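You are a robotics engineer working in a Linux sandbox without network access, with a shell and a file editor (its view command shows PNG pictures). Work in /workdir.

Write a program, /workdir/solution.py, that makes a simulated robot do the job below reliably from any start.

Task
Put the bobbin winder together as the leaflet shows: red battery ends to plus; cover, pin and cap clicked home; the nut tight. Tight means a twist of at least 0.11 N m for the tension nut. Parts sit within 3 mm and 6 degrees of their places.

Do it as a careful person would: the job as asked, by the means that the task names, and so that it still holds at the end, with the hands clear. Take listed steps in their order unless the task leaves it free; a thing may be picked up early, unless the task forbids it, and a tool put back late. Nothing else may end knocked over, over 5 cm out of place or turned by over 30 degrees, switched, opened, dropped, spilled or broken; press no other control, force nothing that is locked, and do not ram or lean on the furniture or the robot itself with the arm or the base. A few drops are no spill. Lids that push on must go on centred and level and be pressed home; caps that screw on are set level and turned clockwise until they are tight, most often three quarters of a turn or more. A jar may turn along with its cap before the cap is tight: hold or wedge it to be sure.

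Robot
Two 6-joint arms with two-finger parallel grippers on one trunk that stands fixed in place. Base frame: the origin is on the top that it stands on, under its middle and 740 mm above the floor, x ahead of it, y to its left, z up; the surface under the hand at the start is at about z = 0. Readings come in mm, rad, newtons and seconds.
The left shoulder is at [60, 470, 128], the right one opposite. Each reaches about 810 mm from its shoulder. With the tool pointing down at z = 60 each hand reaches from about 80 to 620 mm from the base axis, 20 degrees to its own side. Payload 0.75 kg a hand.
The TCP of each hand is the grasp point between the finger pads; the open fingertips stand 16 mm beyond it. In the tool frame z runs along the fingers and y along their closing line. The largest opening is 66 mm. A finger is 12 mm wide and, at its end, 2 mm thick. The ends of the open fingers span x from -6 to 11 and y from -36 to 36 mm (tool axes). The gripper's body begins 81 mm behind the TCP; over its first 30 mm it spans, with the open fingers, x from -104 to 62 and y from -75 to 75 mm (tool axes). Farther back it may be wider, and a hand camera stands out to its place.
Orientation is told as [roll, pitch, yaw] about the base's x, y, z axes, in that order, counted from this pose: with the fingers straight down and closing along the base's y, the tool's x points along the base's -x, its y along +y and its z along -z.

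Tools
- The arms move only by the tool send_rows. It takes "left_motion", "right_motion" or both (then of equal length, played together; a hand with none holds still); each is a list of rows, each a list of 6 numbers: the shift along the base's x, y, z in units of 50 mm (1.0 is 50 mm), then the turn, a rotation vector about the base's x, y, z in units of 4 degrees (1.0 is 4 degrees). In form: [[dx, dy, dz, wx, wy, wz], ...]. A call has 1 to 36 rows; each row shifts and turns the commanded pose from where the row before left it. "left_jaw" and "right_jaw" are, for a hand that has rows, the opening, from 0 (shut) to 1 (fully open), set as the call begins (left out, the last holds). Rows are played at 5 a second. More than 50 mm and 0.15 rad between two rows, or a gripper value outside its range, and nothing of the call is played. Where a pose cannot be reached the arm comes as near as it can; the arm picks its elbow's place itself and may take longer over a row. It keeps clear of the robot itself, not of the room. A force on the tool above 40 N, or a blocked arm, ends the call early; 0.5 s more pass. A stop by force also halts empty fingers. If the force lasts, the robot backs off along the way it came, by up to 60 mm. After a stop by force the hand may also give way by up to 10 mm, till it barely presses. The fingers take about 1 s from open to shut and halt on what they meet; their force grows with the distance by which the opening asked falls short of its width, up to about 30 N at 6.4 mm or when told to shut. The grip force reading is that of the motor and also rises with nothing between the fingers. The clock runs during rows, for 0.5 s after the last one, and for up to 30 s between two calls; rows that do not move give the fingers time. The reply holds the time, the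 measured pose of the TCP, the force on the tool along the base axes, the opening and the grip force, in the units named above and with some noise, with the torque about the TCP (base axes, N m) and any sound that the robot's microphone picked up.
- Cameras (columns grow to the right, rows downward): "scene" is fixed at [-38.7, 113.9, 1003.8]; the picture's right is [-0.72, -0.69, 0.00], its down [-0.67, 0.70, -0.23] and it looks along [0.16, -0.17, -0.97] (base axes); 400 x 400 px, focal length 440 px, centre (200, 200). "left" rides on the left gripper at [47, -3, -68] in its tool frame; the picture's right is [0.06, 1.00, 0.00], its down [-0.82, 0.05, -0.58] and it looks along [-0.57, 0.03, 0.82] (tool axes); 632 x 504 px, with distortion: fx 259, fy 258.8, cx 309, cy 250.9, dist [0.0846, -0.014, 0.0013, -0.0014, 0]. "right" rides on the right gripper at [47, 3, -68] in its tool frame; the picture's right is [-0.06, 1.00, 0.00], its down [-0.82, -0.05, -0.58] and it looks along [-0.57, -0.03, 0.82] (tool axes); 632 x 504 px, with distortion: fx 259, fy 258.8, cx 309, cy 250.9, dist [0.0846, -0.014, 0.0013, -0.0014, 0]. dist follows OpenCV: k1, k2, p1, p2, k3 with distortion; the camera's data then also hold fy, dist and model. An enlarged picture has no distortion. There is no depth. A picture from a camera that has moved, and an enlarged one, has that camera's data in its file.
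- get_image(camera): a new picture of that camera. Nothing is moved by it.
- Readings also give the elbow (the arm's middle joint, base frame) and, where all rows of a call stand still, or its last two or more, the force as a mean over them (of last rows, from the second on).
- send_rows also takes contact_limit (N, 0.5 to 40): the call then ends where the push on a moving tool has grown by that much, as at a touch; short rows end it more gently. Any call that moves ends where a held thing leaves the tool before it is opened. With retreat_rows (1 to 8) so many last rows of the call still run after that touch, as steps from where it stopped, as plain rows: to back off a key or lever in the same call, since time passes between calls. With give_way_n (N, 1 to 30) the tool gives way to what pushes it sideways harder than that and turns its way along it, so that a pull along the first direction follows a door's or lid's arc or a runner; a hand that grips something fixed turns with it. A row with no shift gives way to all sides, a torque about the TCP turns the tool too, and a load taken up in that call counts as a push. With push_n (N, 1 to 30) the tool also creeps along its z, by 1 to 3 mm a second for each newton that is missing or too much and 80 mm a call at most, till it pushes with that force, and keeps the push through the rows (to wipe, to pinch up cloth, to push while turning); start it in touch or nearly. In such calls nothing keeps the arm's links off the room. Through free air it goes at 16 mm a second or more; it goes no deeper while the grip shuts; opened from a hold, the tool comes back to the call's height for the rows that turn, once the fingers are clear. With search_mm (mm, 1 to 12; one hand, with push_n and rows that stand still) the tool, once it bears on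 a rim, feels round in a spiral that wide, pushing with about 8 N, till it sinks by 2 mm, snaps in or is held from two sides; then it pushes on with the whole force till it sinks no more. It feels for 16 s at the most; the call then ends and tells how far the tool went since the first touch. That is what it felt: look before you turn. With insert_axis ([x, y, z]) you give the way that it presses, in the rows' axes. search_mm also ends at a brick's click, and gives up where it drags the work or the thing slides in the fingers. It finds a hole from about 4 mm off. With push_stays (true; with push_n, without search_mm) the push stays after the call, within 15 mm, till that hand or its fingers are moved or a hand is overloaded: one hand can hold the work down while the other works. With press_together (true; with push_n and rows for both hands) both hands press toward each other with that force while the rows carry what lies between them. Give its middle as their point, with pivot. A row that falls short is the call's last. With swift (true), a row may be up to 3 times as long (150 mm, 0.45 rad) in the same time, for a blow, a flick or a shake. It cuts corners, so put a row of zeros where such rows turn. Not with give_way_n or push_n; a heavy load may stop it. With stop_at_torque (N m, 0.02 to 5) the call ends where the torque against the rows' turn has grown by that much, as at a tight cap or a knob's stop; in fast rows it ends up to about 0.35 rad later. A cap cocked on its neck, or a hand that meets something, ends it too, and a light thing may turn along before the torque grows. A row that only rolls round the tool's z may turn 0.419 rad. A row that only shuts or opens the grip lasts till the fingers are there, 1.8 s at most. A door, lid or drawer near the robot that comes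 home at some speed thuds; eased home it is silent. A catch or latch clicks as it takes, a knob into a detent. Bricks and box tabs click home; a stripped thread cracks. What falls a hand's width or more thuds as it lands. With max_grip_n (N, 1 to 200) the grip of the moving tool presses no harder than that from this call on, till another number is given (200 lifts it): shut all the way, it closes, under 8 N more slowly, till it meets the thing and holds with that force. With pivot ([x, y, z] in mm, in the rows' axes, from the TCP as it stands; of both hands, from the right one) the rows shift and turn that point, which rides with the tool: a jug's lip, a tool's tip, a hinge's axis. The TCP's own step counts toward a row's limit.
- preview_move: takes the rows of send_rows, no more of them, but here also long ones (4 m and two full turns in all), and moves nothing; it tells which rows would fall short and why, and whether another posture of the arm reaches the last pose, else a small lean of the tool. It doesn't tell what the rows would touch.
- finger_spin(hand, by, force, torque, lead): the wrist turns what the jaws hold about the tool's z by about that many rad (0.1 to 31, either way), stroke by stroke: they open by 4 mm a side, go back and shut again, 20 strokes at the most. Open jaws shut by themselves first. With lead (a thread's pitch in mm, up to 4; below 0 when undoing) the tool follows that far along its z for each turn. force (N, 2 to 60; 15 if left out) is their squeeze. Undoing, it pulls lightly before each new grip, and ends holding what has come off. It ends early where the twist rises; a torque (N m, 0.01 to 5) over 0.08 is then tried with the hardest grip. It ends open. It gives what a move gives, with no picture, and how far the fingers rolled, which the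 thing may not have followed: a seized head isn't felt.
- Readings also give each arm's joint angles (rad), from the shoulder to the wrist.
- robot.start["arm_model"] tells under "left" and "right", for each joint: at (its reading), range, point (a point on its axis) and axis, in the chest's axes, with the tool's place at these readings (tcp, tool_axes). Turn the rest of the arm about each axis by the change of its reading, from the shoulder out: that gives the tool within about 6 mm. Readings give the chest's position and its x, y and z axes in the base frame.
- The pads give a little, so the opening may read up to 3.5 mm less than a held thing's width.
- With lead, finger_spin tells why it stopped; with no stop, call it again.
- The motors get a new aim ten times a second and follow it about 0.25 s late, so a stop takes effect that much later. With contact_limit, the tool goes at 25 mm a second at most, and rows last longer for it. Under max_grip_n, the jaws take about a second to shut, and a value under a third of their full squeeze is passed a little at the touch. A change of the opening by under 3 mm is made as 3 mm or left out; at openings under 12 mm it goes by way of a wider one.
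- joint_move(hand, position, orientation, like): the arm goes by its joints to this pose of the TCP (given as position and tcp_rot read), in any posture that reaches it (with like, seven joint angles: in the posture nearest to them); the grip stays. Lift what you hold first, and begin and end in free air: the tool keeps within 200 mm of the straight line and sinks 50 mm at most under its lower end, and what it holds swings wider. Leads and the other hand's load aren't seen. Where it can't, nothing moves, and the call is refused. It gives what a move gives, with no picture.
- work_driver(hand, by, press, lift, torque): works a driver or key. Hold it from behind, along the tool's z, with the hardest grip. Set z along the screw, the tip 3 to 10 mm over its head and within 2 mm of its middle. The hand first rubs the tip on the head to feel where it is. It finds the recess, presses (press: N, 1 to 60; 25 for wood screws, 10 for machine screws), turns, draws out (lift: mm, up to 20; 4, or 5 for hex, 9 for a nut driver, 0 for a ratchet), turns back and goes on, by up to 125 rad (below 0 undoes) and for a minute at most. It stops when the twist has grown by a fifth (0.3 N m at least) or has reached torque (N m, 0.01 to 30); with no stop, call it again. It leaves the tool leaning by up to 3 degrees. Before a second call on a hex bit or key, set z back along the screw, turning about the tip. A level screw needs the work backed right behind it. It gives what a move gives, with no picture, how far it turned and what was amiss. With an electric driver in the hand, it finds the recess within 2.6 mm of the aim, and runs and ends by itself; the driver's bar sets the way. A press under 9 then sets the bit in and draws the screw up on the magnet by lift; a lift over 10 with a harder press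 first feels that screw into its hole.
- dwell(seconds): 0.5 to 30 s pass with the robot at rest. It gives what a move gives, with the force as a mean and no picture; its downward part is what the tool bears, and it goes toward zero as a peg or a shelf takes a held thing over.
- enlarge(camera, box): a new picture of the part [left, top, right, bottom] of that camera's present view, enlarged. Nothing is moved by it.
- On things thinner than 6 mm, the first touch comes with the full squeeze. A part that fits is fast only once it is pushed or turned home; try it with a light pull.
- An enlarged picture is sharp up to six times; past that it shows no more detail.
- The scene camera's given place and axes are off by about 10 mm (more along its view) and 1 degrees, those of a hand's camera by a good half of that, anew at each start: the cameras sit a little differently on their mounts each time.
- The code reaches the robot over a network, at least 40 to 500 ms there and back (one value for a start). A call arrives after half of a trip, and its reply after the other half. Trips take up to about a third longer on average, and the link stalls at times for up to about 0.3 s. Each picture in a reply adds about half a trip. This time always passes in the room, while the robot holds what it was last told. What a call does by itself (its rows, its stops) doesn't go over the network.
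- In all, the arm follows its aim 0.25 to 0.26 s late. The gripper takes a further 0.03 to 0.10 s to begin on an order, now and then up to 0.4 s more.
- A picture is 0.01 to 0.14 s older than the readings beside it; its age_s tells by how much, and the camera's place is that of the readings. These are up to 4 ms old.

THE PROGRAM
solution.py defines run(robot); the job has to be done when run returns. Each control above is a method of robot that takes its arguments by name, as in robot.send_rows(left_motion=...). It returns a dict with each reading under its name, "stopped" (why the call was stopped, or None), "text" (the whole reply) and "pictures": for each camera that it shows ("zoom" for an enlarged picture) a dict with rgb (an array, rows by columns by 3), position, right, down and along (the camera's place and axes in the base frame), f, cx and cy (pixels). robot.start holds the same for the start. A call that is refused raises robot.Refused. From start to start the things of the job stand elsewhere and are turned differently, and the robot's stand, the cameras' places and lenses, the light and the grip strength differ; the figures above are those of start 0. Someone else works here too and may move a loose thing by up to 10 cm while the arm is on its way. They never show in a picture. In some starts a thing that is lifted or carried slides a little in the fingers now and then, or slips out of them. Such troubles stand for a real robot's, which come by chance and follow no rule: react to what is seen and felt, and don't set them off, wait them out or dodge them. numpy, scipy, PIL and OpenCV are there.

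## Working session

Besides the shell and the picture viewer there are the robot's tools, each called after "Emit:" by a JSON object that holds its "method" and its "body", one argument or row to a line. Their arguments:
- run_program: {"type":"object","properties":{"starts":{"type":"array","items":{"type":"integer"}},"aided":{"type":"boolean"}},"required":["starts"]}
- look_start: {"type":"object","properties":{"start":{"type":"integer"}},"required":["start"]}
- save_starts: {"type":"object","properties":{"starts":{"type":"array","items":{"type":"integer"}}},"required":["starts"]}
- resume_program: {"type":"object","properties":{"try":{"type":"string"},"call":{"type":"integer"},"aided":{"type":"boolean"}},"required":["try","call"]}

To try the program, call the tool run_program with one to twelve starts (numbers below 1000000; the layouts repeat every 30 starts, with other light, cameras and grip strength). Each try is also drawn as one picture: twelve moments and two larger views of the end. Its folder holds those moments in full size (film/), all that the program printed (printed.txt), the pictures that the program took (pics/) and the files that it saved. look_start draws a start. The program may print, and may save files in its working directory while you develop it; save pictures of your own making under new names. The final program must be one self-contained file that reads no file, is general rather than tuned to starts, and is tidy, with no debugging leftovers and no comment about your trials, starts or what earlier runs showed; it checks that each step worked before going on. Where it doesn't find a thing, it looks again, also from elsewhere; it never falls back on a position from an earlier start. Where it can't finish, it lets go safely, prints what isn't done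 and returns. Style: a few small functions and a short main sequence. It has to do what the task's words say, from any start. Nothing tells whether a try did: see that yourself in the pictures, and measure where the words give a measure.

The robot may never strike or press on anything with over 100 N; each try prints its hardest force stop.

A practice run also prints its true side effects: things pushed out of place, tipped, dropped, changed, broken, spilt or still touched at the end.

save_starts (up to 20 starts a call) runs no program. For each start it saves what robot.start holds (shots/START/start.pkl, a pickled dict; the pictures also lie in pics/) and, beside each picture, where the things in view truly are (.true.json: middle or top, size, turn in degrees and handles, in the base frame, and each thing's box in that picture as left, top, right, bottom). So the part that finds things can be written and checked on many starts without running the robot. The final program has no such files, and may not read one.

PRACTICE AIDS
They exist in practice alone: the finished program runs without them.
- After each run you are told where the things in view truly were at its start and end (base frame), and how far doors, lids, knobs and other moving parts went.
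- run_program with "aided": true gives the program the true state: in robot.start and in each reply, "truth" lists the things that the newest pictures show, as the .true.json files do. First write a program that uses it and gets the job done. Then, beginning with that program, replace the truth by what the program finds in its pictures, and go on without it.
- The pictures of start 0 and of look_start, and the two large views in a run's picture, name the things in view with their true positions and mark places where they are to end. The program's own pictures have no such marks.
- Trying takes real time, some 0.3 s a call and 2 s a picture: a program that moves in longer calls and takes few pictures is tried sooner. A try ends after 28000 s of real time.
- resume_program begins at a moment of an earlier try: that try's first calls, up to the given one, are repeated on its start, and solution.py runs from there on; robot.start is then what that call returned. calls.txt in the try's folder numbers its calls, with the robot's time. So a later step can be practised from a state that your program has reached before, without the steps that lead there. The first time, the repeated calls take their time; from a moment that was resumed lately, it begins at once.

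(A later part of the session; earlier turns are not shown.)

```bash
cd /workdir; cat src/50_bench.py src/60_look.py
```

```text
# ---------------------------------------------------------------- what stands where, and ways around it

# The robot's trunk with its leaning mast and its head, and the arms' feet.
FRAME = [drum(None, 50, 0, 70), drum(None, 42, 70, 135), box(None, (-120, 0, 642), (84, 106, 76)),
         Piece(None, np.r_[drum(None, 26, 100, 101).corners, drum(None, 26, 630, 631, -172).corners]),
         drum(None, 85, 0, 200, 60, -470), drum(None, 85, 0, 200, 60, 470)]


class Bench:
    """The two arms and what is known of the things."""

    def __init__(self, robot):
        self.scene, self.left, self.right = Camera(robot, "scene"), Arm(robot, "left"), Arm(robot, "right")
        self.arms, self.things = (self.left, self.right), make_things()
        self.body, self.tray, self.leaflet = (self.things[name] for name in ("body", "tray", "leaflet"))
        self.parts = [self.things[name] for name in SEATS]
        self.sightings = []
        self.random, self.variety, self.shaken = np.random.default_rng(0), 0, False

    def standing(self, *but):
        """The things whose place is known and that are in no hand."""
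        return [t for t in self.things.values()
                if t.pose is not None and t not in (self.left.held, self.right.held, *but)]

    def loose(self):
        """The parts that are neither fitted nor in a hand."""
        return [part for part in self.parts if part.seat is None and part not in (self.left.held, self.right.held)]

    def cloud(self, *but):
        return np.vstack([piece.cloud for piece in FRAME] + [apply(t.pose, t.cloud) for t in self.standing(*but)])

    def floor(self, points):
        """The height of the flat surface under each point."""
        height = np.zeros(len(points))
        for thing, half, level in (self.tray, (140, 130), TRAY_FLOOR), (self.body, (120, 70), DECK):
            if thing.pose is not None:
                height[(np.abs(apply(inv(thing.pose), points)[:, :2]) < half).all(1)] = level
        return height

    def put(self, thing, pose):
        """Notes a thing's new pose; the fitted parts go with the body."""
        thing.pose = pose
        for part in self.parts:
            if part.seat is not None and thing is self.body:
                part.pose = None if pose is None else pose @ part.seat

    def lose(self, thing, why):
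        """Notes that the thing is not where it was taken to be, and returns the setback to raise."""
        thing.missed.append(thing.pose)
        self.put(thing, None)
        return Setback(f"the {thing.name} {why}")

    def clearance(self, arm, tool, cloud, opening=None):
        """The least gap between the room and the hand with what it holds; given an opening, for the bare hand at work."""
        shapes = [(hand_model(round(opening or arm.width)), tool)]
        shapes += [(arm.held.model, tool @ arm.grip)] if arm.held and not opening else []
        back_wall = 590 if self.leaflet.pose is None else self.leaflet.pose[0, 3] + 105
        gap = min(30, 3 * arm.elbow_room(arm.angles(tool)))
        for model, pose in shapes:
            local = apply(inv(pose), cloud[distance(cloud, pose[:3, 3]) < 260])
            for piece in model:
                corners, near = apply(pose, piece.corners), local[distance(local, piece.middle) < piece.radius + 30]
                above_table = corners[piece.corners[:, 2] < (0 if opening else np.inf), 2].min()
                gap = min(gap, above_table, back_wall - corners[:, 0].max(), corners[:, 1].min() - RIGHT_WALL,
                          piece.gap(near).min() if len(near) else 30)
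        return gap


def raised(arm, q, height):
    """Joint angles with the hand about so much higher."""
    lifted = arm.solve(shift(z=height) @ arm.true_pose(q))
    return q - np.eye(6)[1] * height / 450 if lifted is None else lifted


def route(bench, arm, goal):
    """A clear joint path from where the arm is to the joint angles goal."""
    cloud, start = bench.cloud(), arm.joints
    rooms = [(tool[:3, 3], min(bench.clearance(arm, tool, cloud), 20) - 4) for tool in map(arm.true_pose, (start, goal))]

    def clear(q):
        tool = arm.true_pose(q)
        return bench.clearance(arm, tool, cloud) > min(18, *[room + 0.15 * norm(tool[:3, 3] - end) for end, room in rooms])

    def path_by(stops):
        path = []
        for a, b in zip([start, *stops], [*stops, goal]):
            count = int(max(np.abs((b - a) / (0.06, 0.06, 0.07, 0.1, 0.1, 0.12))) + 1)
            path += list(np.linspace(a, b, count + 1)[1:])
        return path if all(clear(q) for q in path[1::2] + path[::2]) else None

    for up, down in (0, 0), (40, 40), (90, 40), (40, 90), (90, 90), (150, 90), (90, 150), (150, 150):
        if path := path_by([raised(arm, q, height) for q, height in ((start, up), (goal, down)) if height]):
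            return path
    for _ in range(400):
        heading, reach, height, yaw = bench.random.uniform((0.2, 280, 160, -2), (1.3, 480, 300, 2))
        over = arm.solve(shift(*arm.shoulder[:2], height) @ turn(z=-arm.side * heading) @ shift(reach) @ turn(z=yaw) @ DOWN)
        first, last = (arm.solve(shift(*bench.random.uniform((-110, -80, 20), (30, 80, 130))) @ arm.true_pose(q))
                       for q in (start, goal))
        if path := path_by([q for q in (first, over, last) if q is not None and bench.random.random() < 0.8]):
            return path
    raise Setback(f"no clear way for the {arm.name} arm")


def travel(bench, arm, pose, opening=None):
    goal = arm.solve(pose)
    if goal is None:
        raise Setback(f"out of the {arm.name} arm's reach")
    arm.follow(route(bench, arm, goal), opening)
    arm.anchor()


def park(bench, arm):
    pose = shift(330, 400 * arm.side, 210) @ turn(z=-0.3 * arm.side) @ DOWN
    if norm(arm.pose[:3, 3] - pose[:3, 3]) > 40:
        travel(bench, arm, pose)


def park_both(bench):
    for arm in bench.arms:
        park(bench, arm)


# ---------------------------------------------------------------- measuring what is about where it should be

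def snap(bench, camera, thing, around=None):
    """A picture for measuring thing, which knows what may hide it."""
    view = camera.picture(around)
    view.screens += [(FRAME, np.eye(4))] + [(other.model, other.pose) for other in bench.standing(thing)]
    view.screens += [(hand_model(round(arm.width)), arm.pose) for arm in bench.arms if arm is not camera]
    view.screens += [(arm.held.model, arm.pose @ arm.grip) for arm in bench.arms if arm.held not in (None, thing)]
    return view


def surroundings(thing, pose, margin):
    return np.vstack([apply(pose, thing.corners) + margin * way for way in np.r_[np.eye(3)[:2], -np.eye(3)[:2]]])


def looseness(thing):
    """How far a lying part may be from a guess; the cap and the nut may lean on a rim or a peg."""
    rise, tilt = {"cap": (4, 0.25), "nut": (0.3, 0.1)}.get(thing.name, (0.15, 0.001))
    return 3, 3, rise, tilt, tilt, 0.001 if thing.symmetry == "round" else 0.1


def locate(view, thing, guesses, doubt, reaches, pull):
    """The best fit of a part; the long cover also fits when slid along itself, so its ends are sought as well."""
    pose, quality = best_fit(view, thing.model, guesses, doubt, reaches, pull)
    if thing.symmetry == "half" and thing.seat is None:
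        slid = candidates(view, thing.model, [pose], np.outer(span(80, 1), pose[:3, 0]), 3)
        return best_fit(view, thing.model, [pose, *slid], doubt, reaches, 0.001)
    return pose, quality


def measure(bench, camera, thing, reach=18, enough=0.33):
    """Measures a part that should lie within reach of its noted pose; tells if it is there."""
    reach += 14 * (thing.symmetry == "half" and thing.seat is None)
    view = snap(bench, camera, thing, surroundings(thing, thing.pose, reach))
    guesses = [thing.pose, *candidates(view, thing.model, [thing.pose], square(reach, 1), 2)]
    pose, quality = locate(view, thing, guesses, looseness(thing), (8, 5, 3, 2), 0.005)
    if quality > enough:
        thing.pose = pose
    return quality > enough


def measure_held(bench, arm):
    """Measures how the held part sits between the fingers, where it may have slid down."""
    thing = arm.held
    view = snap(bench, arm, thing, surroundings(thing, arm.pose @ arm.grip, 9))
    slides = [*np.outer(sorted(span(5, 1.25), key=abs), view.eye[:3, 1]), *np.outer((3, 6, 9), (0, 0, -1))]
    doubt = *[0.7 if thing.name == "spring" else 2] * 3, 0.01, 0.01 if thing.corners.max() < 24 else 0.04, 0.005
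    guesses = [shift(*slide) @ arm.pose @ arm.grip for slide in slides]
    pose, quality = locate(view, thing, guesses, doubt, (7, 5, 3, 2), 0.007)
    if quality > 0.3:
        arm.grip = inv(arm.pose) @ pose
    return quality > 0.3


def measure_body(bench, arm, point):
    """Measures the body, most closely around that point of it; it must be about where it was noted."""
    body, doubt = bench.body, (4, 4, 1.5, 0.004, 0.004, 0.03)
    views = [snap(bench, arm, body), snap(bench, arm, body, apply(body.pose, point) + grid((-45, 45), (-45, 45), [0]))]
    guesses = candidates(views[0], body.model, [body.pose @ turn(z=a) for a in span(0.06, 0.06)], square(60, 3), 3)
    guess = best_fit(views[0], body.model, [body.pose, *guesses], doubt, (8, 5, 3))[0]
    pose, quality, _ = fit(views, body.model, guess, doubt, (5, 3, 2, 2))
    if quality < 0.55 or norm(apply(pose - body.pose, point)) > 12:
        raise bench.lose(body, "is not where it was")
    bench.put(body, pose)


def measure_post(bench, arm, spot, height):
    """How far the top of the post at that spot of the body lies from its due place, as a pin may lean a little."""
    (radius, bevel, play), top = POSTS[spot], bench.body.pose @ shift(*spot, height)
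    model = [bore(radius, -bevel, "metal"), bore(radius - bevel, 0, "metal")]
    post = bench.things["pin" if spot == SOCKET else "body"]
    view = snap(bench, arm, post, top[:3, 3] + grid((-20, 20), (-20, 20), [0]))
    guesses = [top, *candidates(view, model, [top], square(play, 0.4), 10, 1.2)]
    pose, quality = best_fit(view, model, guesses, (1, 1, 0.1, 0.01, 0.01, 0.001), (4, 3, 2), 0.015)
    offset = (pose - top)[:2, 3]
    return offset * (quality > 0.45 and share_shown(view, model, pose) > 0.6 and norm(offset) < 1.25 * play)


# ---------------------------------------------------------------- searching

def viewpoint(bench, arm, point, yaw, height):
    """A pose near that height, and that yaw from the arm's heading, from which the camera sees point; or None."""
    cloud, heading = bench.cloud(), np.arctan2(*np.subtract(point[1::-1], arm.shoulder[1::-1]))
    for ahead, turned, lean in sorted(itertools.product((0, 40, -40, 80, 130), (0, 0.4, -0.4), (0, 0.25, 0.5)),
                                      key=lambda o: abs(o[0]) / 100 + abs(o[1]) + 2 * o[2]):
        pose = shift(*point[:2]) @ turn(z=heading + yaw + turned) @ turn(y=-lean) @ shift(15 - ahead, 0, height) @ DOWN
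        if arm.solve(pose, 1) is not None and bench.clearance(arm, pose, cloud, OPEN) > 25:
            return pose
    return None


def lookouts(bench, wary):
    """The cameras to search with in turn: the fixed one first, or last if wary, and the hands' at several places."""
    park_both(bench)
    if not wary:
        yield bench.scene
    for arm, spots in ((bench.right, ((200, -170), (150, -100), (380, -300), (330, -30))),
                       (bench.left, ((220, 190), (330, 30), (150, 100), (380, 280)))):
        for spot, yaw in zip(spots, (0, 1.4, -0.8, -0.8) if arm is bench.right else (0, 0.8, -1.4, 0.8)):
            spot = spot + min(bench.variety, 3) * bench.random.uniform(-20, 20, 2)
            pose = viewpoint(bench, arm, spot, yaw, 180)
            if pose is not None:
                travel(bench, arm, pose, None if arm.held else OPEN)
                yield arm
        park(bench, arm)
    yield bench.scene


def search_large(bench, camera, things):
    """Searches a whole picture for the body, the tray or the leaflet; the last two face the robot."""
    view = snap(bench, camera, None)
    for thing in things:
        rough = [box("grey", (0, 0, 6), (280, 260, 12))] if thing is bench.tray else thing.model[:4]
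        yaws = range(0, 360, 6) if thing is bench.body else range(-130, -49, 4)
        guesses = candidates(view, rough, [shift(330) @ turn(z=a * DEG) for a in yaws], square(330, 8), 8)
        if guesses := [guess for guess in guesses if view.shows(apply(guess, thing.cloud[::20])).mean() > 0.4]:
            reaches = np.maximum(np.array([15, 9, 5, 2]) * view.scale(guesses[0][:3, 3]), (6, 4, 3, 2))
            pose, quality = best_fit(view, thing.model, guesses, (20, 20, 5, 0.02, 0.02, 0.1), reaches)
            if quality > 0.48:
                bench.put(thing, levelled(pose))


def attitudes(thing):
    """The ways in which a loose part may lie on a level floor."""
    if thing.symmetry != "round":
        return [turn(z=a * DEG) for a in (range(0, 180, 6) if thing.symmetry == "half" else range(0, 360, 12))]
    leaning = [turn(z=a * DEG) @ shift(z=7) @ turn(y=20 * DEG) for a in range(0, 360, 60)] if thing.name == "cap" else []
    return [np.eye(4), *leaning]


def plausible(view, thing, pose, cloud):
    """Whether a part may lie at pose: well in view, inside no other thing, and unlike the bare table in looks."""
    def colours(points):
        return view.sample(view.project(apply(pose, points))[None])[0]

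    around = apply(inv(pose), cloud[distance(cloud, pose[:3, 3]) < norm(thing.corners, axis=1).max()])
    if any((piece.gap(around) < -2.5).any() for piece in thing.model) or share_shown(view, thing.model, pose) < 0.7:
        return False
    if thing.name == "cover":
        rows = outline(view, thing.model, pose)
        inner, outer = (np.log(colours(rows[:, :3] + k * rows[:, 3:6]) + 12) @ TINTS["teal"] for k in (-6, 6))
        return np.median(inner) > np.percentile(outer, 70) + 0.06
    inner, outer = (colours(thing.cloud * (k, k, 1)).min(1) for k in (1, 1.8))
    return thing.model[0].colour != "metal" or np.percentile(inner, 90) > 1.15 * np.median(outer)


def spot_parts(bench, view, things, middle):
    """The pose, the quality of the fit and the thing for what looks like one of the things in a patch of the table."""
    cloud = bench.cloud()
    for thing in things:
        shifts = square(93, 1.5 if thing.width < 13 else 3)
        shifts[:, 2] = bench.floor(middle + shifts)
        guesses = candidates(view, thing.model, [shift(*middle) @ pose for pose in attitudes(thing)], shifts, 12)
        for guess in itertools.islice((guess for guess in guesses if plausible(view, thing, guess, cloud)), 4):
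            pose, quality, _ = fit([view], thing.model, guess, looseness(thing), (5, 3, 2))
            if plausible(view, thing, pose, cloud):
                yield pose, quality, thing


def search_small(bench, camera, things):
    """Searches the tray's places and then the table, patch by patch, and takes a closer look at the likeliest spots."""
    def confirm(thing, pose, enough=0.47):
        if thing.pose is None and pose is not None and camera.sees(pose[:3, 3]):
            thing.pose = pose
            if not measure(bench, camera, thing, 5, enough):
                thing.pose = None

    def promise(pose, quality, thing):
        ways = [norm((pose - near)[:2, 3]) for near in [bench.tray.pose, *thing.missed]]
        return quality - max(0, min(ways) - 150) / 1200 - 0.2 * sum(way < 8 for way in ways[1:])

    for thing in things:
        if thing.name in TRAY_PLACES:
            confirm(thing, bench.tray.pose @ shift(*TRAY_PLACES[thing.name]))
        if thing.name == "pin":
            confirm(thing, bench.things["spool"].pose)
    things, found = [thing for thing in things if thing.pose is None], []
    for middle in grid(np.arange(20, 600, 180), np.arange(-420, 320, 180), [0]) if things else ():
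        if camera.sees(middle + square(50, 50)):
            view = snap(bench, camera, None, middle + grid((-120, 120), (-120, 120), (0, 20)))
            found += spot_parts(bench, view, things, middle)
    for pose, quality, thing in sorted(found, key=lambda entry: -promise(*entry)):
        enough = (0.55 if thing.model[0].colour == "metal" else 0.47) - 0.02 * min(bench.variety, 4)
        taken = any(part.pose is not None and norm(part.pose[:2, 3] - pose[:2, 3]) < 15 for part in bench.parts)
        if promise(pose, quality, thing) > enough - 0.1 and quality > enough - 0.04 and not taken:
            confirm(thing, pose, enough)


def search(bench, things):
    """Looks with one camera after another for those of the things whose place is not known."""
    def lost():
        return [thing for thing in things if thing.pose is None]

    if lost():
        for camera in lookouts(bench, any(len(thing.missed) % 3 == 2 for thing in lost())):
            (search_large if things[0].symmetry is None else search_small)(bench, camera, lost())
            if not lost():
                break
        park_both(bench)


def require(things):
    if lost := [thing.name for thing in things if thing.pose is None]:
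        raise Setback("not found: " + ", ".join(lost))


# ---------------------------------------------------------------- calibrating

def calibrate_camera(arm):
    """Finds the camera's true place on the hand from the open fingers."""
    fingers = finger_model(arm.width)
    views = [arm.picture(), arm.picture(apply(arm.pose, grid((-20, 20), (-55, 55), (-5, 20))))]
    for view in views:
        view.eye, view.screens = arm.told_mount, []
    shifts = grid(span(14, 1), span(12, 1), span(18, 2))
    guess = shift(*shifts[sweep(views[0], fingers, np.eye(4), shifts, 1).argmax()])
    pose, quality, _ = fit(views, fingers, guess, (3, 3, 4, 0.006, 0.006, 0.006))
    arm.mount = inv(pose) @ arm.told_mount
    return quality > 0.5


def calibrate_joints(bench):
    """Fits the arms' joint errors, and the places of body and tray, to all sightings of these two; returns the misfit."""
    arms, marks = bench.arms, list({sighting[2]: 0 for sighting in bench.sightings})
    doubt = np.tile([0.03, 0.02, 0.02, 0.05, 0.04, 0.05, 0.7, 0.7, 0.7, 0.005, 0.005, 0.005], 2)

    def misses(x):
        for arm, errors in zip(arms, np.split(x[:24] * doubt, 2)):
            arm.errors = errors
        for mark, (a, b, yaw) in zip(marks, x[24:].reshape(-1, 3)):
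            mark.pose = shift(a, b) @ turn(z=yaw / 100)
        return np.concatenate([x[:24]] + [weight @ change(np.eye(4), inv(arm.true_pose(q) @ seen) @ mark.pose)
                                          for arm, q, mark, seen, weight in bench.sightings])

    start = np.r_[np.r_[arms[0].errors, arms[1].errors] / doubt,
                  np.ravel([(*mark.pose[:2, 3], yaw_of(mark.pose) * 100) for mark in marks])]
    return np.abs(misses(least_squares(misses, start, loss="soft_l1", f_scale=2, max_nfev=15).x)).max()


def sight(bench, arm, mark):
    """Looks for the body or the tray about where it should be, and calibrates on it if it shows well."""
    view, doubt = snap(bench, arm, mark), (20, 20, 20, 0.1, 0.1, 0.1)
    known = sum(sighting[0] is arm for sighting in bench.sightings) > 1
    poses = [mark.pose @ turn(z=a * DEG) for a in span(3 if known else 12, 3)]
    guesses = candidates(view, mark.model, poses, square(45 if known else 72, 3), 4)
    guess = best_fit(view, mark.model, guesses, doubt, (12, 8, 5, 3))[0]
    pose, quality, information = fit([view], mark.model, guess, doubt, (4, 2, 2))
    if quality > 0.55:
        spread = inv(information) + np.diag(np.repeat([0.4, 0.002], 3) ** 2)
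        bench.sightings.append((arm, view.joints, mark, arm.mount @ inv(view.eye) @ pose, inv(np.linalg.cholesky(spread))))
        calibrate_joints(bench)
    return quality > 0.55


def study(bench, arm, mark, yaws):
    """Calibrates the arm on views of the body or the tray from several sides; returns how many served."""
    served = 0
    for yaw, height in zip(yaws, itertools.cycle((150, 190))):
        pose = viewpoint(bench, arm, mark.pose[:3, 3], yaw, height)
        if pose is not None:
            travel(bench, arm, pose)
            served += sight(bench, arm, mark)
    return served


def calibrate_arms(bench):
    """Tells if the arms' sightings agree; they do not where something was moved meanwhile."""
    left, right, body, tray = bench.left, bench.right, bench.body, bench.tray
    bench.sightings, left.errors, right.errors = [], np.zeros(12), np.zeros(12)
    body.pose = tray.pose = None
    search(bench, [body, tray, bench.leaflet])
    if body.pose is None or tray.pose is None:
        return False
    enough = study(bench, left, body, (0, -1.2, 1.2, 2, -2)) > 2 and study(bench, left, tray, (0, 0.8)) > 0
    park(bench, left)
    enough = enough and study(bench, right, tray, (0, -1.2, 1.2, -0.5, 2, -2)) > 2
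    park(bench, right)
    return enough and calibrate_joints(bench) < 8


def calibrate_scene(bench):
    """Corrects the fixed camera's pose by the tray, which the hands have measured."""
    tray = bench.tray
    view = snap(bench, bench.scene, tray, surroundings(tray, tray.pose, 50))
    guesses = candidates(view, tray.model, [tray.pose @ turn(z=a * DEG) for a in span(3, 1.5)], square(60, 2), 3)
    pose, quality = best_fit(view, tray.model, guesses, (20, 20, 15, 0.02, 0.02, 0.05), (8, 5, 3, 2))
    if quality > 0.5:
        bench.scene.plain.eye = tray.pose @ inv(pose) @ view.eye


def survey(bench):
    """Calibrates cameras and arms, and finds everything."""
    for arm in bench.right, bench.left:
        park(bench, arm)
        arm.rest(2, OPEN)
        if not calibrate_camera(arm):
            arm.move(shift(-60, -60 * arm.side) @ arm.pose @ turn(z=0.6))
            calibrate_camera(arm)
    if not any(calibrate_arms(bench) for _ in range(4)):
        raise Setback("the arms could not be calibrated")
    calibrate_scene(bench)
    bench.body.pose = bench.leaflet.pose = None
    search(bench, [bench.body, bench.leaflet])
    require([bench.leaflet])
```

```bash
cd /workdir; cat src/70_plan.py src/90_main.py
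```

```text
# ---------------------------------------------------------------- choosing grips

# approach and hold are the tool's poses in the thing's frame before and after the fingers close.
Plan = namedtuple("Plan", "cost arm approach opening hold fitting")


def likenesses(thing, pose):
    """The poses in which the thing looks the same as at pose."""
    if thing.symmetry == "roll":
        return [pose @ shift(z=7) @ turn(x=a) @ shift(z=-7) for a in span(41 * DEG, 5 * DEG)]
    return [pose @ turn(z=a * DEG) for a in range(0, 360, 15 if thing.symmetry == "round" else 180)]


def holds(thing, deepest, fitting):
    """The ways to grip a thing, as poses of the tool in its frame, each with its drawback; the best come first."""
    screwed = fitting and thing.name in SCREWED
    pitches = (0, 10, -10, 20, -20, 30, -30, 40, -40, 48, -48, 55, -55, 62, -62)[:1 if screwed else 11 if fitting else None]
    offsets = (0, 25, -25, 50, -50) if thing.symmetry == "half" else (0,)
    yaws = (0,) if thing.symmetry != "roll" else (0, 180) if fitting else (0, 180, 90, 270)
    bites = [(0, thing.bite, min(thing.depth, deepest), yaw) for yaw in yaws]
    # As a last resort upright walls are gripped just under their top, which keeps the hand higher.
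    bites += [(8, thing.height - 2, 3.5, yaw) for yaw in yaws[2:] or yaws if not fitting and thing.height > 10]
    found = []
    for pitch, along, (drawback, bite, room, yaw) in itertools.product(np.radians(pitches), offsets, bites):
        # A pitched fingertip dips with one corner; where the floor is near, the thing is gripped closer to that corner.
        inset = min(5, 0.55 * room / max(abs(np.sin(pitch)), 0.01))
        depth = (room - inset * abs(np.sin(pitch))) / np.cos(pitch)
        if pitch == 0 or min(inset, depth) > (1.7 if fitting else 1):
            hold = shift(along, 0, bite) @ turn(z=yaw * DEG) @ turn(y=-pitch) @ DOWN
            hold = hold @ shift(0 if screwed else -PAD_X - np.sign(pitch) * (5 - inset), 0, depth - TIP_Z)
            found.append((drawback + 5 * abs(pitch) + abs(along) / 20 + 5 - inset + 10 * max(0, 1.7 - depth), hold))
    return sorted(found, key=lambda pair: pair[0])


def posture_cost(arm, pose, rise):
    """How awkward the arm's posture is at pose; infinite where it cannot come down to it from rise above."""
    q = arm.solve(pose, 1)
    if q is None or arm.solve(shift(z=rise) @ pose, 1) is None:
        return np.inf
    return 3 * np.arccos(min(1, -pose[2, 2])) + 0.05 * q[5] ** 2 + 2 * max(0, 1.1 - q[2])


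def crowding_cost(bench, arm, pose, cloud, opening, rise):
    """How tight the room is for the open hand on its way down to pose; infinite where it would touch something."""
    tips = apply(pose, fingertips(opening))
    floor = bench.floor(tips)
    if (tips[:, 2] < floor - (9 if arm.held else 1.1)).any():
        return np.inf
    cloud = cloud[(cloud[:, 2] > max(tips[:, 2].min(), floor.min()) + 0.2) | (distance(cloud[:, :2], tips[0, :2]) > 90)]
    gaps = []
    for height in 0, rise / 2, rise:
        gaps.append(bench.clearance(arm, shift(z=height) @ pose, cloud, opening))
        if gaps[-1] < (0.3 if arm.held else 1.5):
            return np.inf
    return 12 / gaps[0]


def best_pose(bench, arm, poses, cloud, opening, rise):
    """The least cost of working at any of these tool poses, and its index."""
    best = np.inf, 0
    costs = [posture_cost(arm, pose, rise) for pose in poses] + bench.variety * bench.random.random(len(poses))
    for cost, index in sorted(zip(costs, itertools.count())):
        if cost + 0.6 < best[0]:
            best = min(best, (cost + crowding_cost(bench, arm, poses[index], cloud, opening, rise), index))
    return best


def best_likeness(bench, arm, thing, hold, poses, rise):
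    """The least cost of a hold on the thing at any of these poses, and the pose that has it."""
    if not poses:
        return 0, None
    cloud = bench.cloud(thing)
    cloud = cloud[distance(cloud, poses[0][:3, 3]) < 330]
    cost, index = best_pose(bench, arm, [pose @ hold for pose in poses], cloud, thing.width_in(hold) + ROOM, rise)
    return cost, poses[index]


def swivels(thing, hold):
    """How the closing fingers may have to turn the thing into a hold, with the drawback and the opening this needs."""
    yield 0, np.eye(4), thing.width_in(hold) + ROOM
    pivot = shift(apply(hold, (PAD_X, 0, TIP_Z))[0], 0, thing.bite)
    for yaw, roll in itertools.product((0, 15, -15, 30, -30, 42, -42), (0, 8, -8)) if thing.symmetry == "half" else ():
        if yaw or roll:
            swivel = pivot @ turn(z=yaw * DEG) @ turn(x=roll * DEG) @ inv(pivot)
            yield 4 + abs(yaw) / 5 + abs(roll) / 4, swivel, thing.width + ROOM + 2 + 0.6 * abs(yaw)


def plan_grip(bench, arm, thing, places, rise, fitting=False):
    """The best way to take the thing and bring it to one of places."""
    best, cloud = Plan(np.inf, arm, None, None, None, fitting), bench.cloud(thing)
    cloud, bite = cloud[distance(cloud, thing.pose[:3, 3]) < 330], apply(thing.pose, [(0, 0, thing.bite)])
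    looks = likenesses(thing, thing.pose)
    for drawback, hold in holds(thing, min(bite[0, 2] - bench.floor(bite)[0], np.inf if fitting else thing.bite + 1), fitting):
        for extra, swivel, opening in swivels(thing, hold):
            if drawback + extra < best.cost - 1 and not (fitting and extra):
                poses = [look @ swivel @ hold for look in looks]
                cost, index = best_pose(bench, arm, poses, cloud, opening, thing.height + 15)
                cost += drawback + extra
                if cost < best.cost and (cost := cost + best_likeness(bench, arm, thing, hold, places, rise)[0]) < best.cost:
                    best = Plan(cost, arm, inv(thing.pose) @ poses[index], opening, hold, fitting)
    return best


def free_spots(bench, thing):
    """Level places with room for the thing, each with its drawback; the best come first.

    They lie in the strip between the arms, or on the left arm's side for a thing that is being put aside.
    """
    spots = grid(np.arange(170, 440, 12.0), span(108, 12) + 220 * thing.aside, [0])
    spots[:, 2] = bench.floor(spots)
    cloud, (length, breadth) = bench.cloud(thing), np.abs(thing.corners[:, :2]).max(0)
    rim, ranked = grid((-length - 4, length + 4), (-breadth - 4, breadth + 4), [0]), []
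    for spot in spots[(spots[:, 2] < DECK) | (thing.name == "cover")]:
        around = cloud[(cloud[:, 2] > spot[2] + 0.5) & (distance(cloud, spot) < length + 90)]
        ways = [(spot - arm.shoulder)[:2] * (1, -arm.side) for arm in bench.arms[:2 - thing.aside]]
        awkward = sum(max(0, norm(way) - 520) / 25 + max(0, np.arctan2(way[1], way[0]) / DEG - 70) / 2 for way in ways)
        for yaw in [0] if thing.symmetry == "round" else np.arange(6) * 30 * DEG:
            pose = shift(*spot) @ turn(z=yaw)
            near = apply(inv(pose), around)
            beside = np.hypot(np.maximum(np.abs(near[:, 0]) - length + breadth, 0), near[:, 1]) - breadth
            free = (beside - 0.3 * np.minimum(near[:, 2], 60)).min(initial=20)
            if free > 2 and (bench.floor(apply(pose, rim)) == spot[2]).all():
                ranked.append((20 / free + awkward + 4 * (spot[2] == DECK), pose))
    return sorted(ranked, key=lambda pair: pair[0])


def poses_at(thing, spot):
    return likenesses(thing, spot) + (likenesses(thing, spot @ turn(z=np.pi)) if thing.symmetry == "roll" else [])


def relay_places(bench, thing):
    """Places from which the left arm can take the thing well, each with its drawback; the best come first."""
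    hold = holds(thing, thing.bite, False)[0][1]
    for cost, spot in free_spots(bench, thing)[:150:3]:
        places = poses_at(thing, spot)
        if (cost := cost + 2 * best_likeness(bench, bench.left, thing, hold, places, 30)[0]) < np.inf:
            yield cost, places


def cheapest(options):
    """The best of the first few (cost, option) that can be done at all, or None."""
    feasible = itertools.islice((pair for pair in options if pair[0] < np.inf), 6)
    return min(feasible, key=lambda pair: pair[0], default=(0, None))[1]


def plan_relay(bench, thing):
    """The best way for either arm to take the thing to where the left one can take it well, or None."""
    arms = [arm for arm in bench.arms if plan_grip(bench, arm, thing, None, 0).cost < np.inf]
    plans = ((cost, plan_grip(bench, arm, thing, places, 30)) for cost, places in relay_places(bench, thing) for arm in arms)
    return cheapest((cost + plan.cost, plan) for cost, plan in plans) if arms else None


def obstacle(bench, thing):
    """A loose part that keeps the thing from being relayed, or None."""
    poses = {part: part.pose for part in bench.loose() if part.pose is not None and part.name not in (thing.name, "pin")}
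    try:
        for part in sorted(poses, key=lambda part: distance(apply(part.pose, part.cloud), thing.pose[:3, 3]).min()):
            part.pose = None
            if plan_relay(bench, thing):
                return part
        return None
    finally:
        for part, pose in poses.items():
            part.pose = pose


def seats(bench, part):
    return likenesses(part, bench.body.pose @ shift(*SEATS[part.name][0]))


def plan_fit(bench, part):
    return plan_grip(bench, bench.left, part, seats(bench, part), SEATS[part.name][1] + 15, True)


def within_reach(bench, part):
    """Whether the left arm can work well at the part's seat."""
    return any(drawback + best_likeness(bench, bench.left, part, hold, seats(bench, part), SEATS[part.name][1] + 15)[0] < 9
               for drawback, hold in holds(part, part.depth, True))


# ---------------------------------------------------------------- the job

def back_off(bench):
    """Lifts the hands clear."""
    for arm in bench.arms:
        if arm.held:
            check_grip(bench, arm)
        if arm.pose[2, 3] < SAFE_HEIGHT - 15:
            arm.rise(SAFE_HEIGHT - arm.pose[2, 3])


def take_stock(bench):
    """Searches for what is lost; where a part keeps being missed, the body's place is in doubt too."""
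    back_off(bench)
    if any(part.pose is None and len(part.missed) > 1 for part in bench.loose()):
        bench.put(bench.body, None)
    search(bench, [bench.body])
    require([bench.body])
    search(bench, bench.loose())
    bench.shaken = False


def advance(bench, part):
    """Takes the next step toward fitting the part."""
    holder, nut = next((arm for arm in bench.arms if arm.held), None), bench.things["nut"]
    if not holder and part.pose is None:
        # It may have been mistaken for another part, so all are looked for anew.
        for other in bench.loose():
            other.pose = None
        require([part])
    if holder and holder.tries:
        fit_part(bench, holder)
    elif holder:
        (stand_in_spool if holder.held.name == "pin" else set_down)(bench, holder)
    elif nut.seat is None and not (within_reach(bench, part) and within_reach(bench, nut)):
        drag_body(bench, bench.left)
    elif (plan := plan_fit(bench, part)).cost < 8 + 3 * bench.variety:
        take(bench, part, plan)
    else:
        bench.variety += 0.5
        take_for_relay(bench, part)


def install(bench, part):
    """Works on the part till it is fitted, trying things a little differently after each setback."""
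    bench.variety = 0
    bench.shaken |= part.pose is None
    while part.seat is None:
        if bench.variety > 10:
            raise Setback(f"the {part.name} could not be fitted")
        try:
            if bench.shaken or bench.body.pose is None:
                take_stock(bench)
            else:
                advance(bench, part)
        except Setback as setback:
            print(f"Trying again: {setback}.")
            bench.variety, bench.shaken = bench.variety + 1, True


def clear_hands(bench):
    """Sets down what is still held and parks the arms."""
    with suppress(Setback):
        back_off(bench)
    for arm in bench.arms:
        with suppress(Setback):
            if arm.held:
                set_down(bench, arm)
        with suppress(Setback):
            park(bench, arm)


def run(robot):
    bench = Bench(robot)
    try:
        survey(bench)
        for part in bench.parts:
            install(bench, part)
        print("The bobbin winder is put together.")
    except Setback as setback:
        print(f"Stopped: {setback}. Not fitted:", ", ".join(part.name for part in bench.parts if part.seat is None))
    clear_hands(bench)
```

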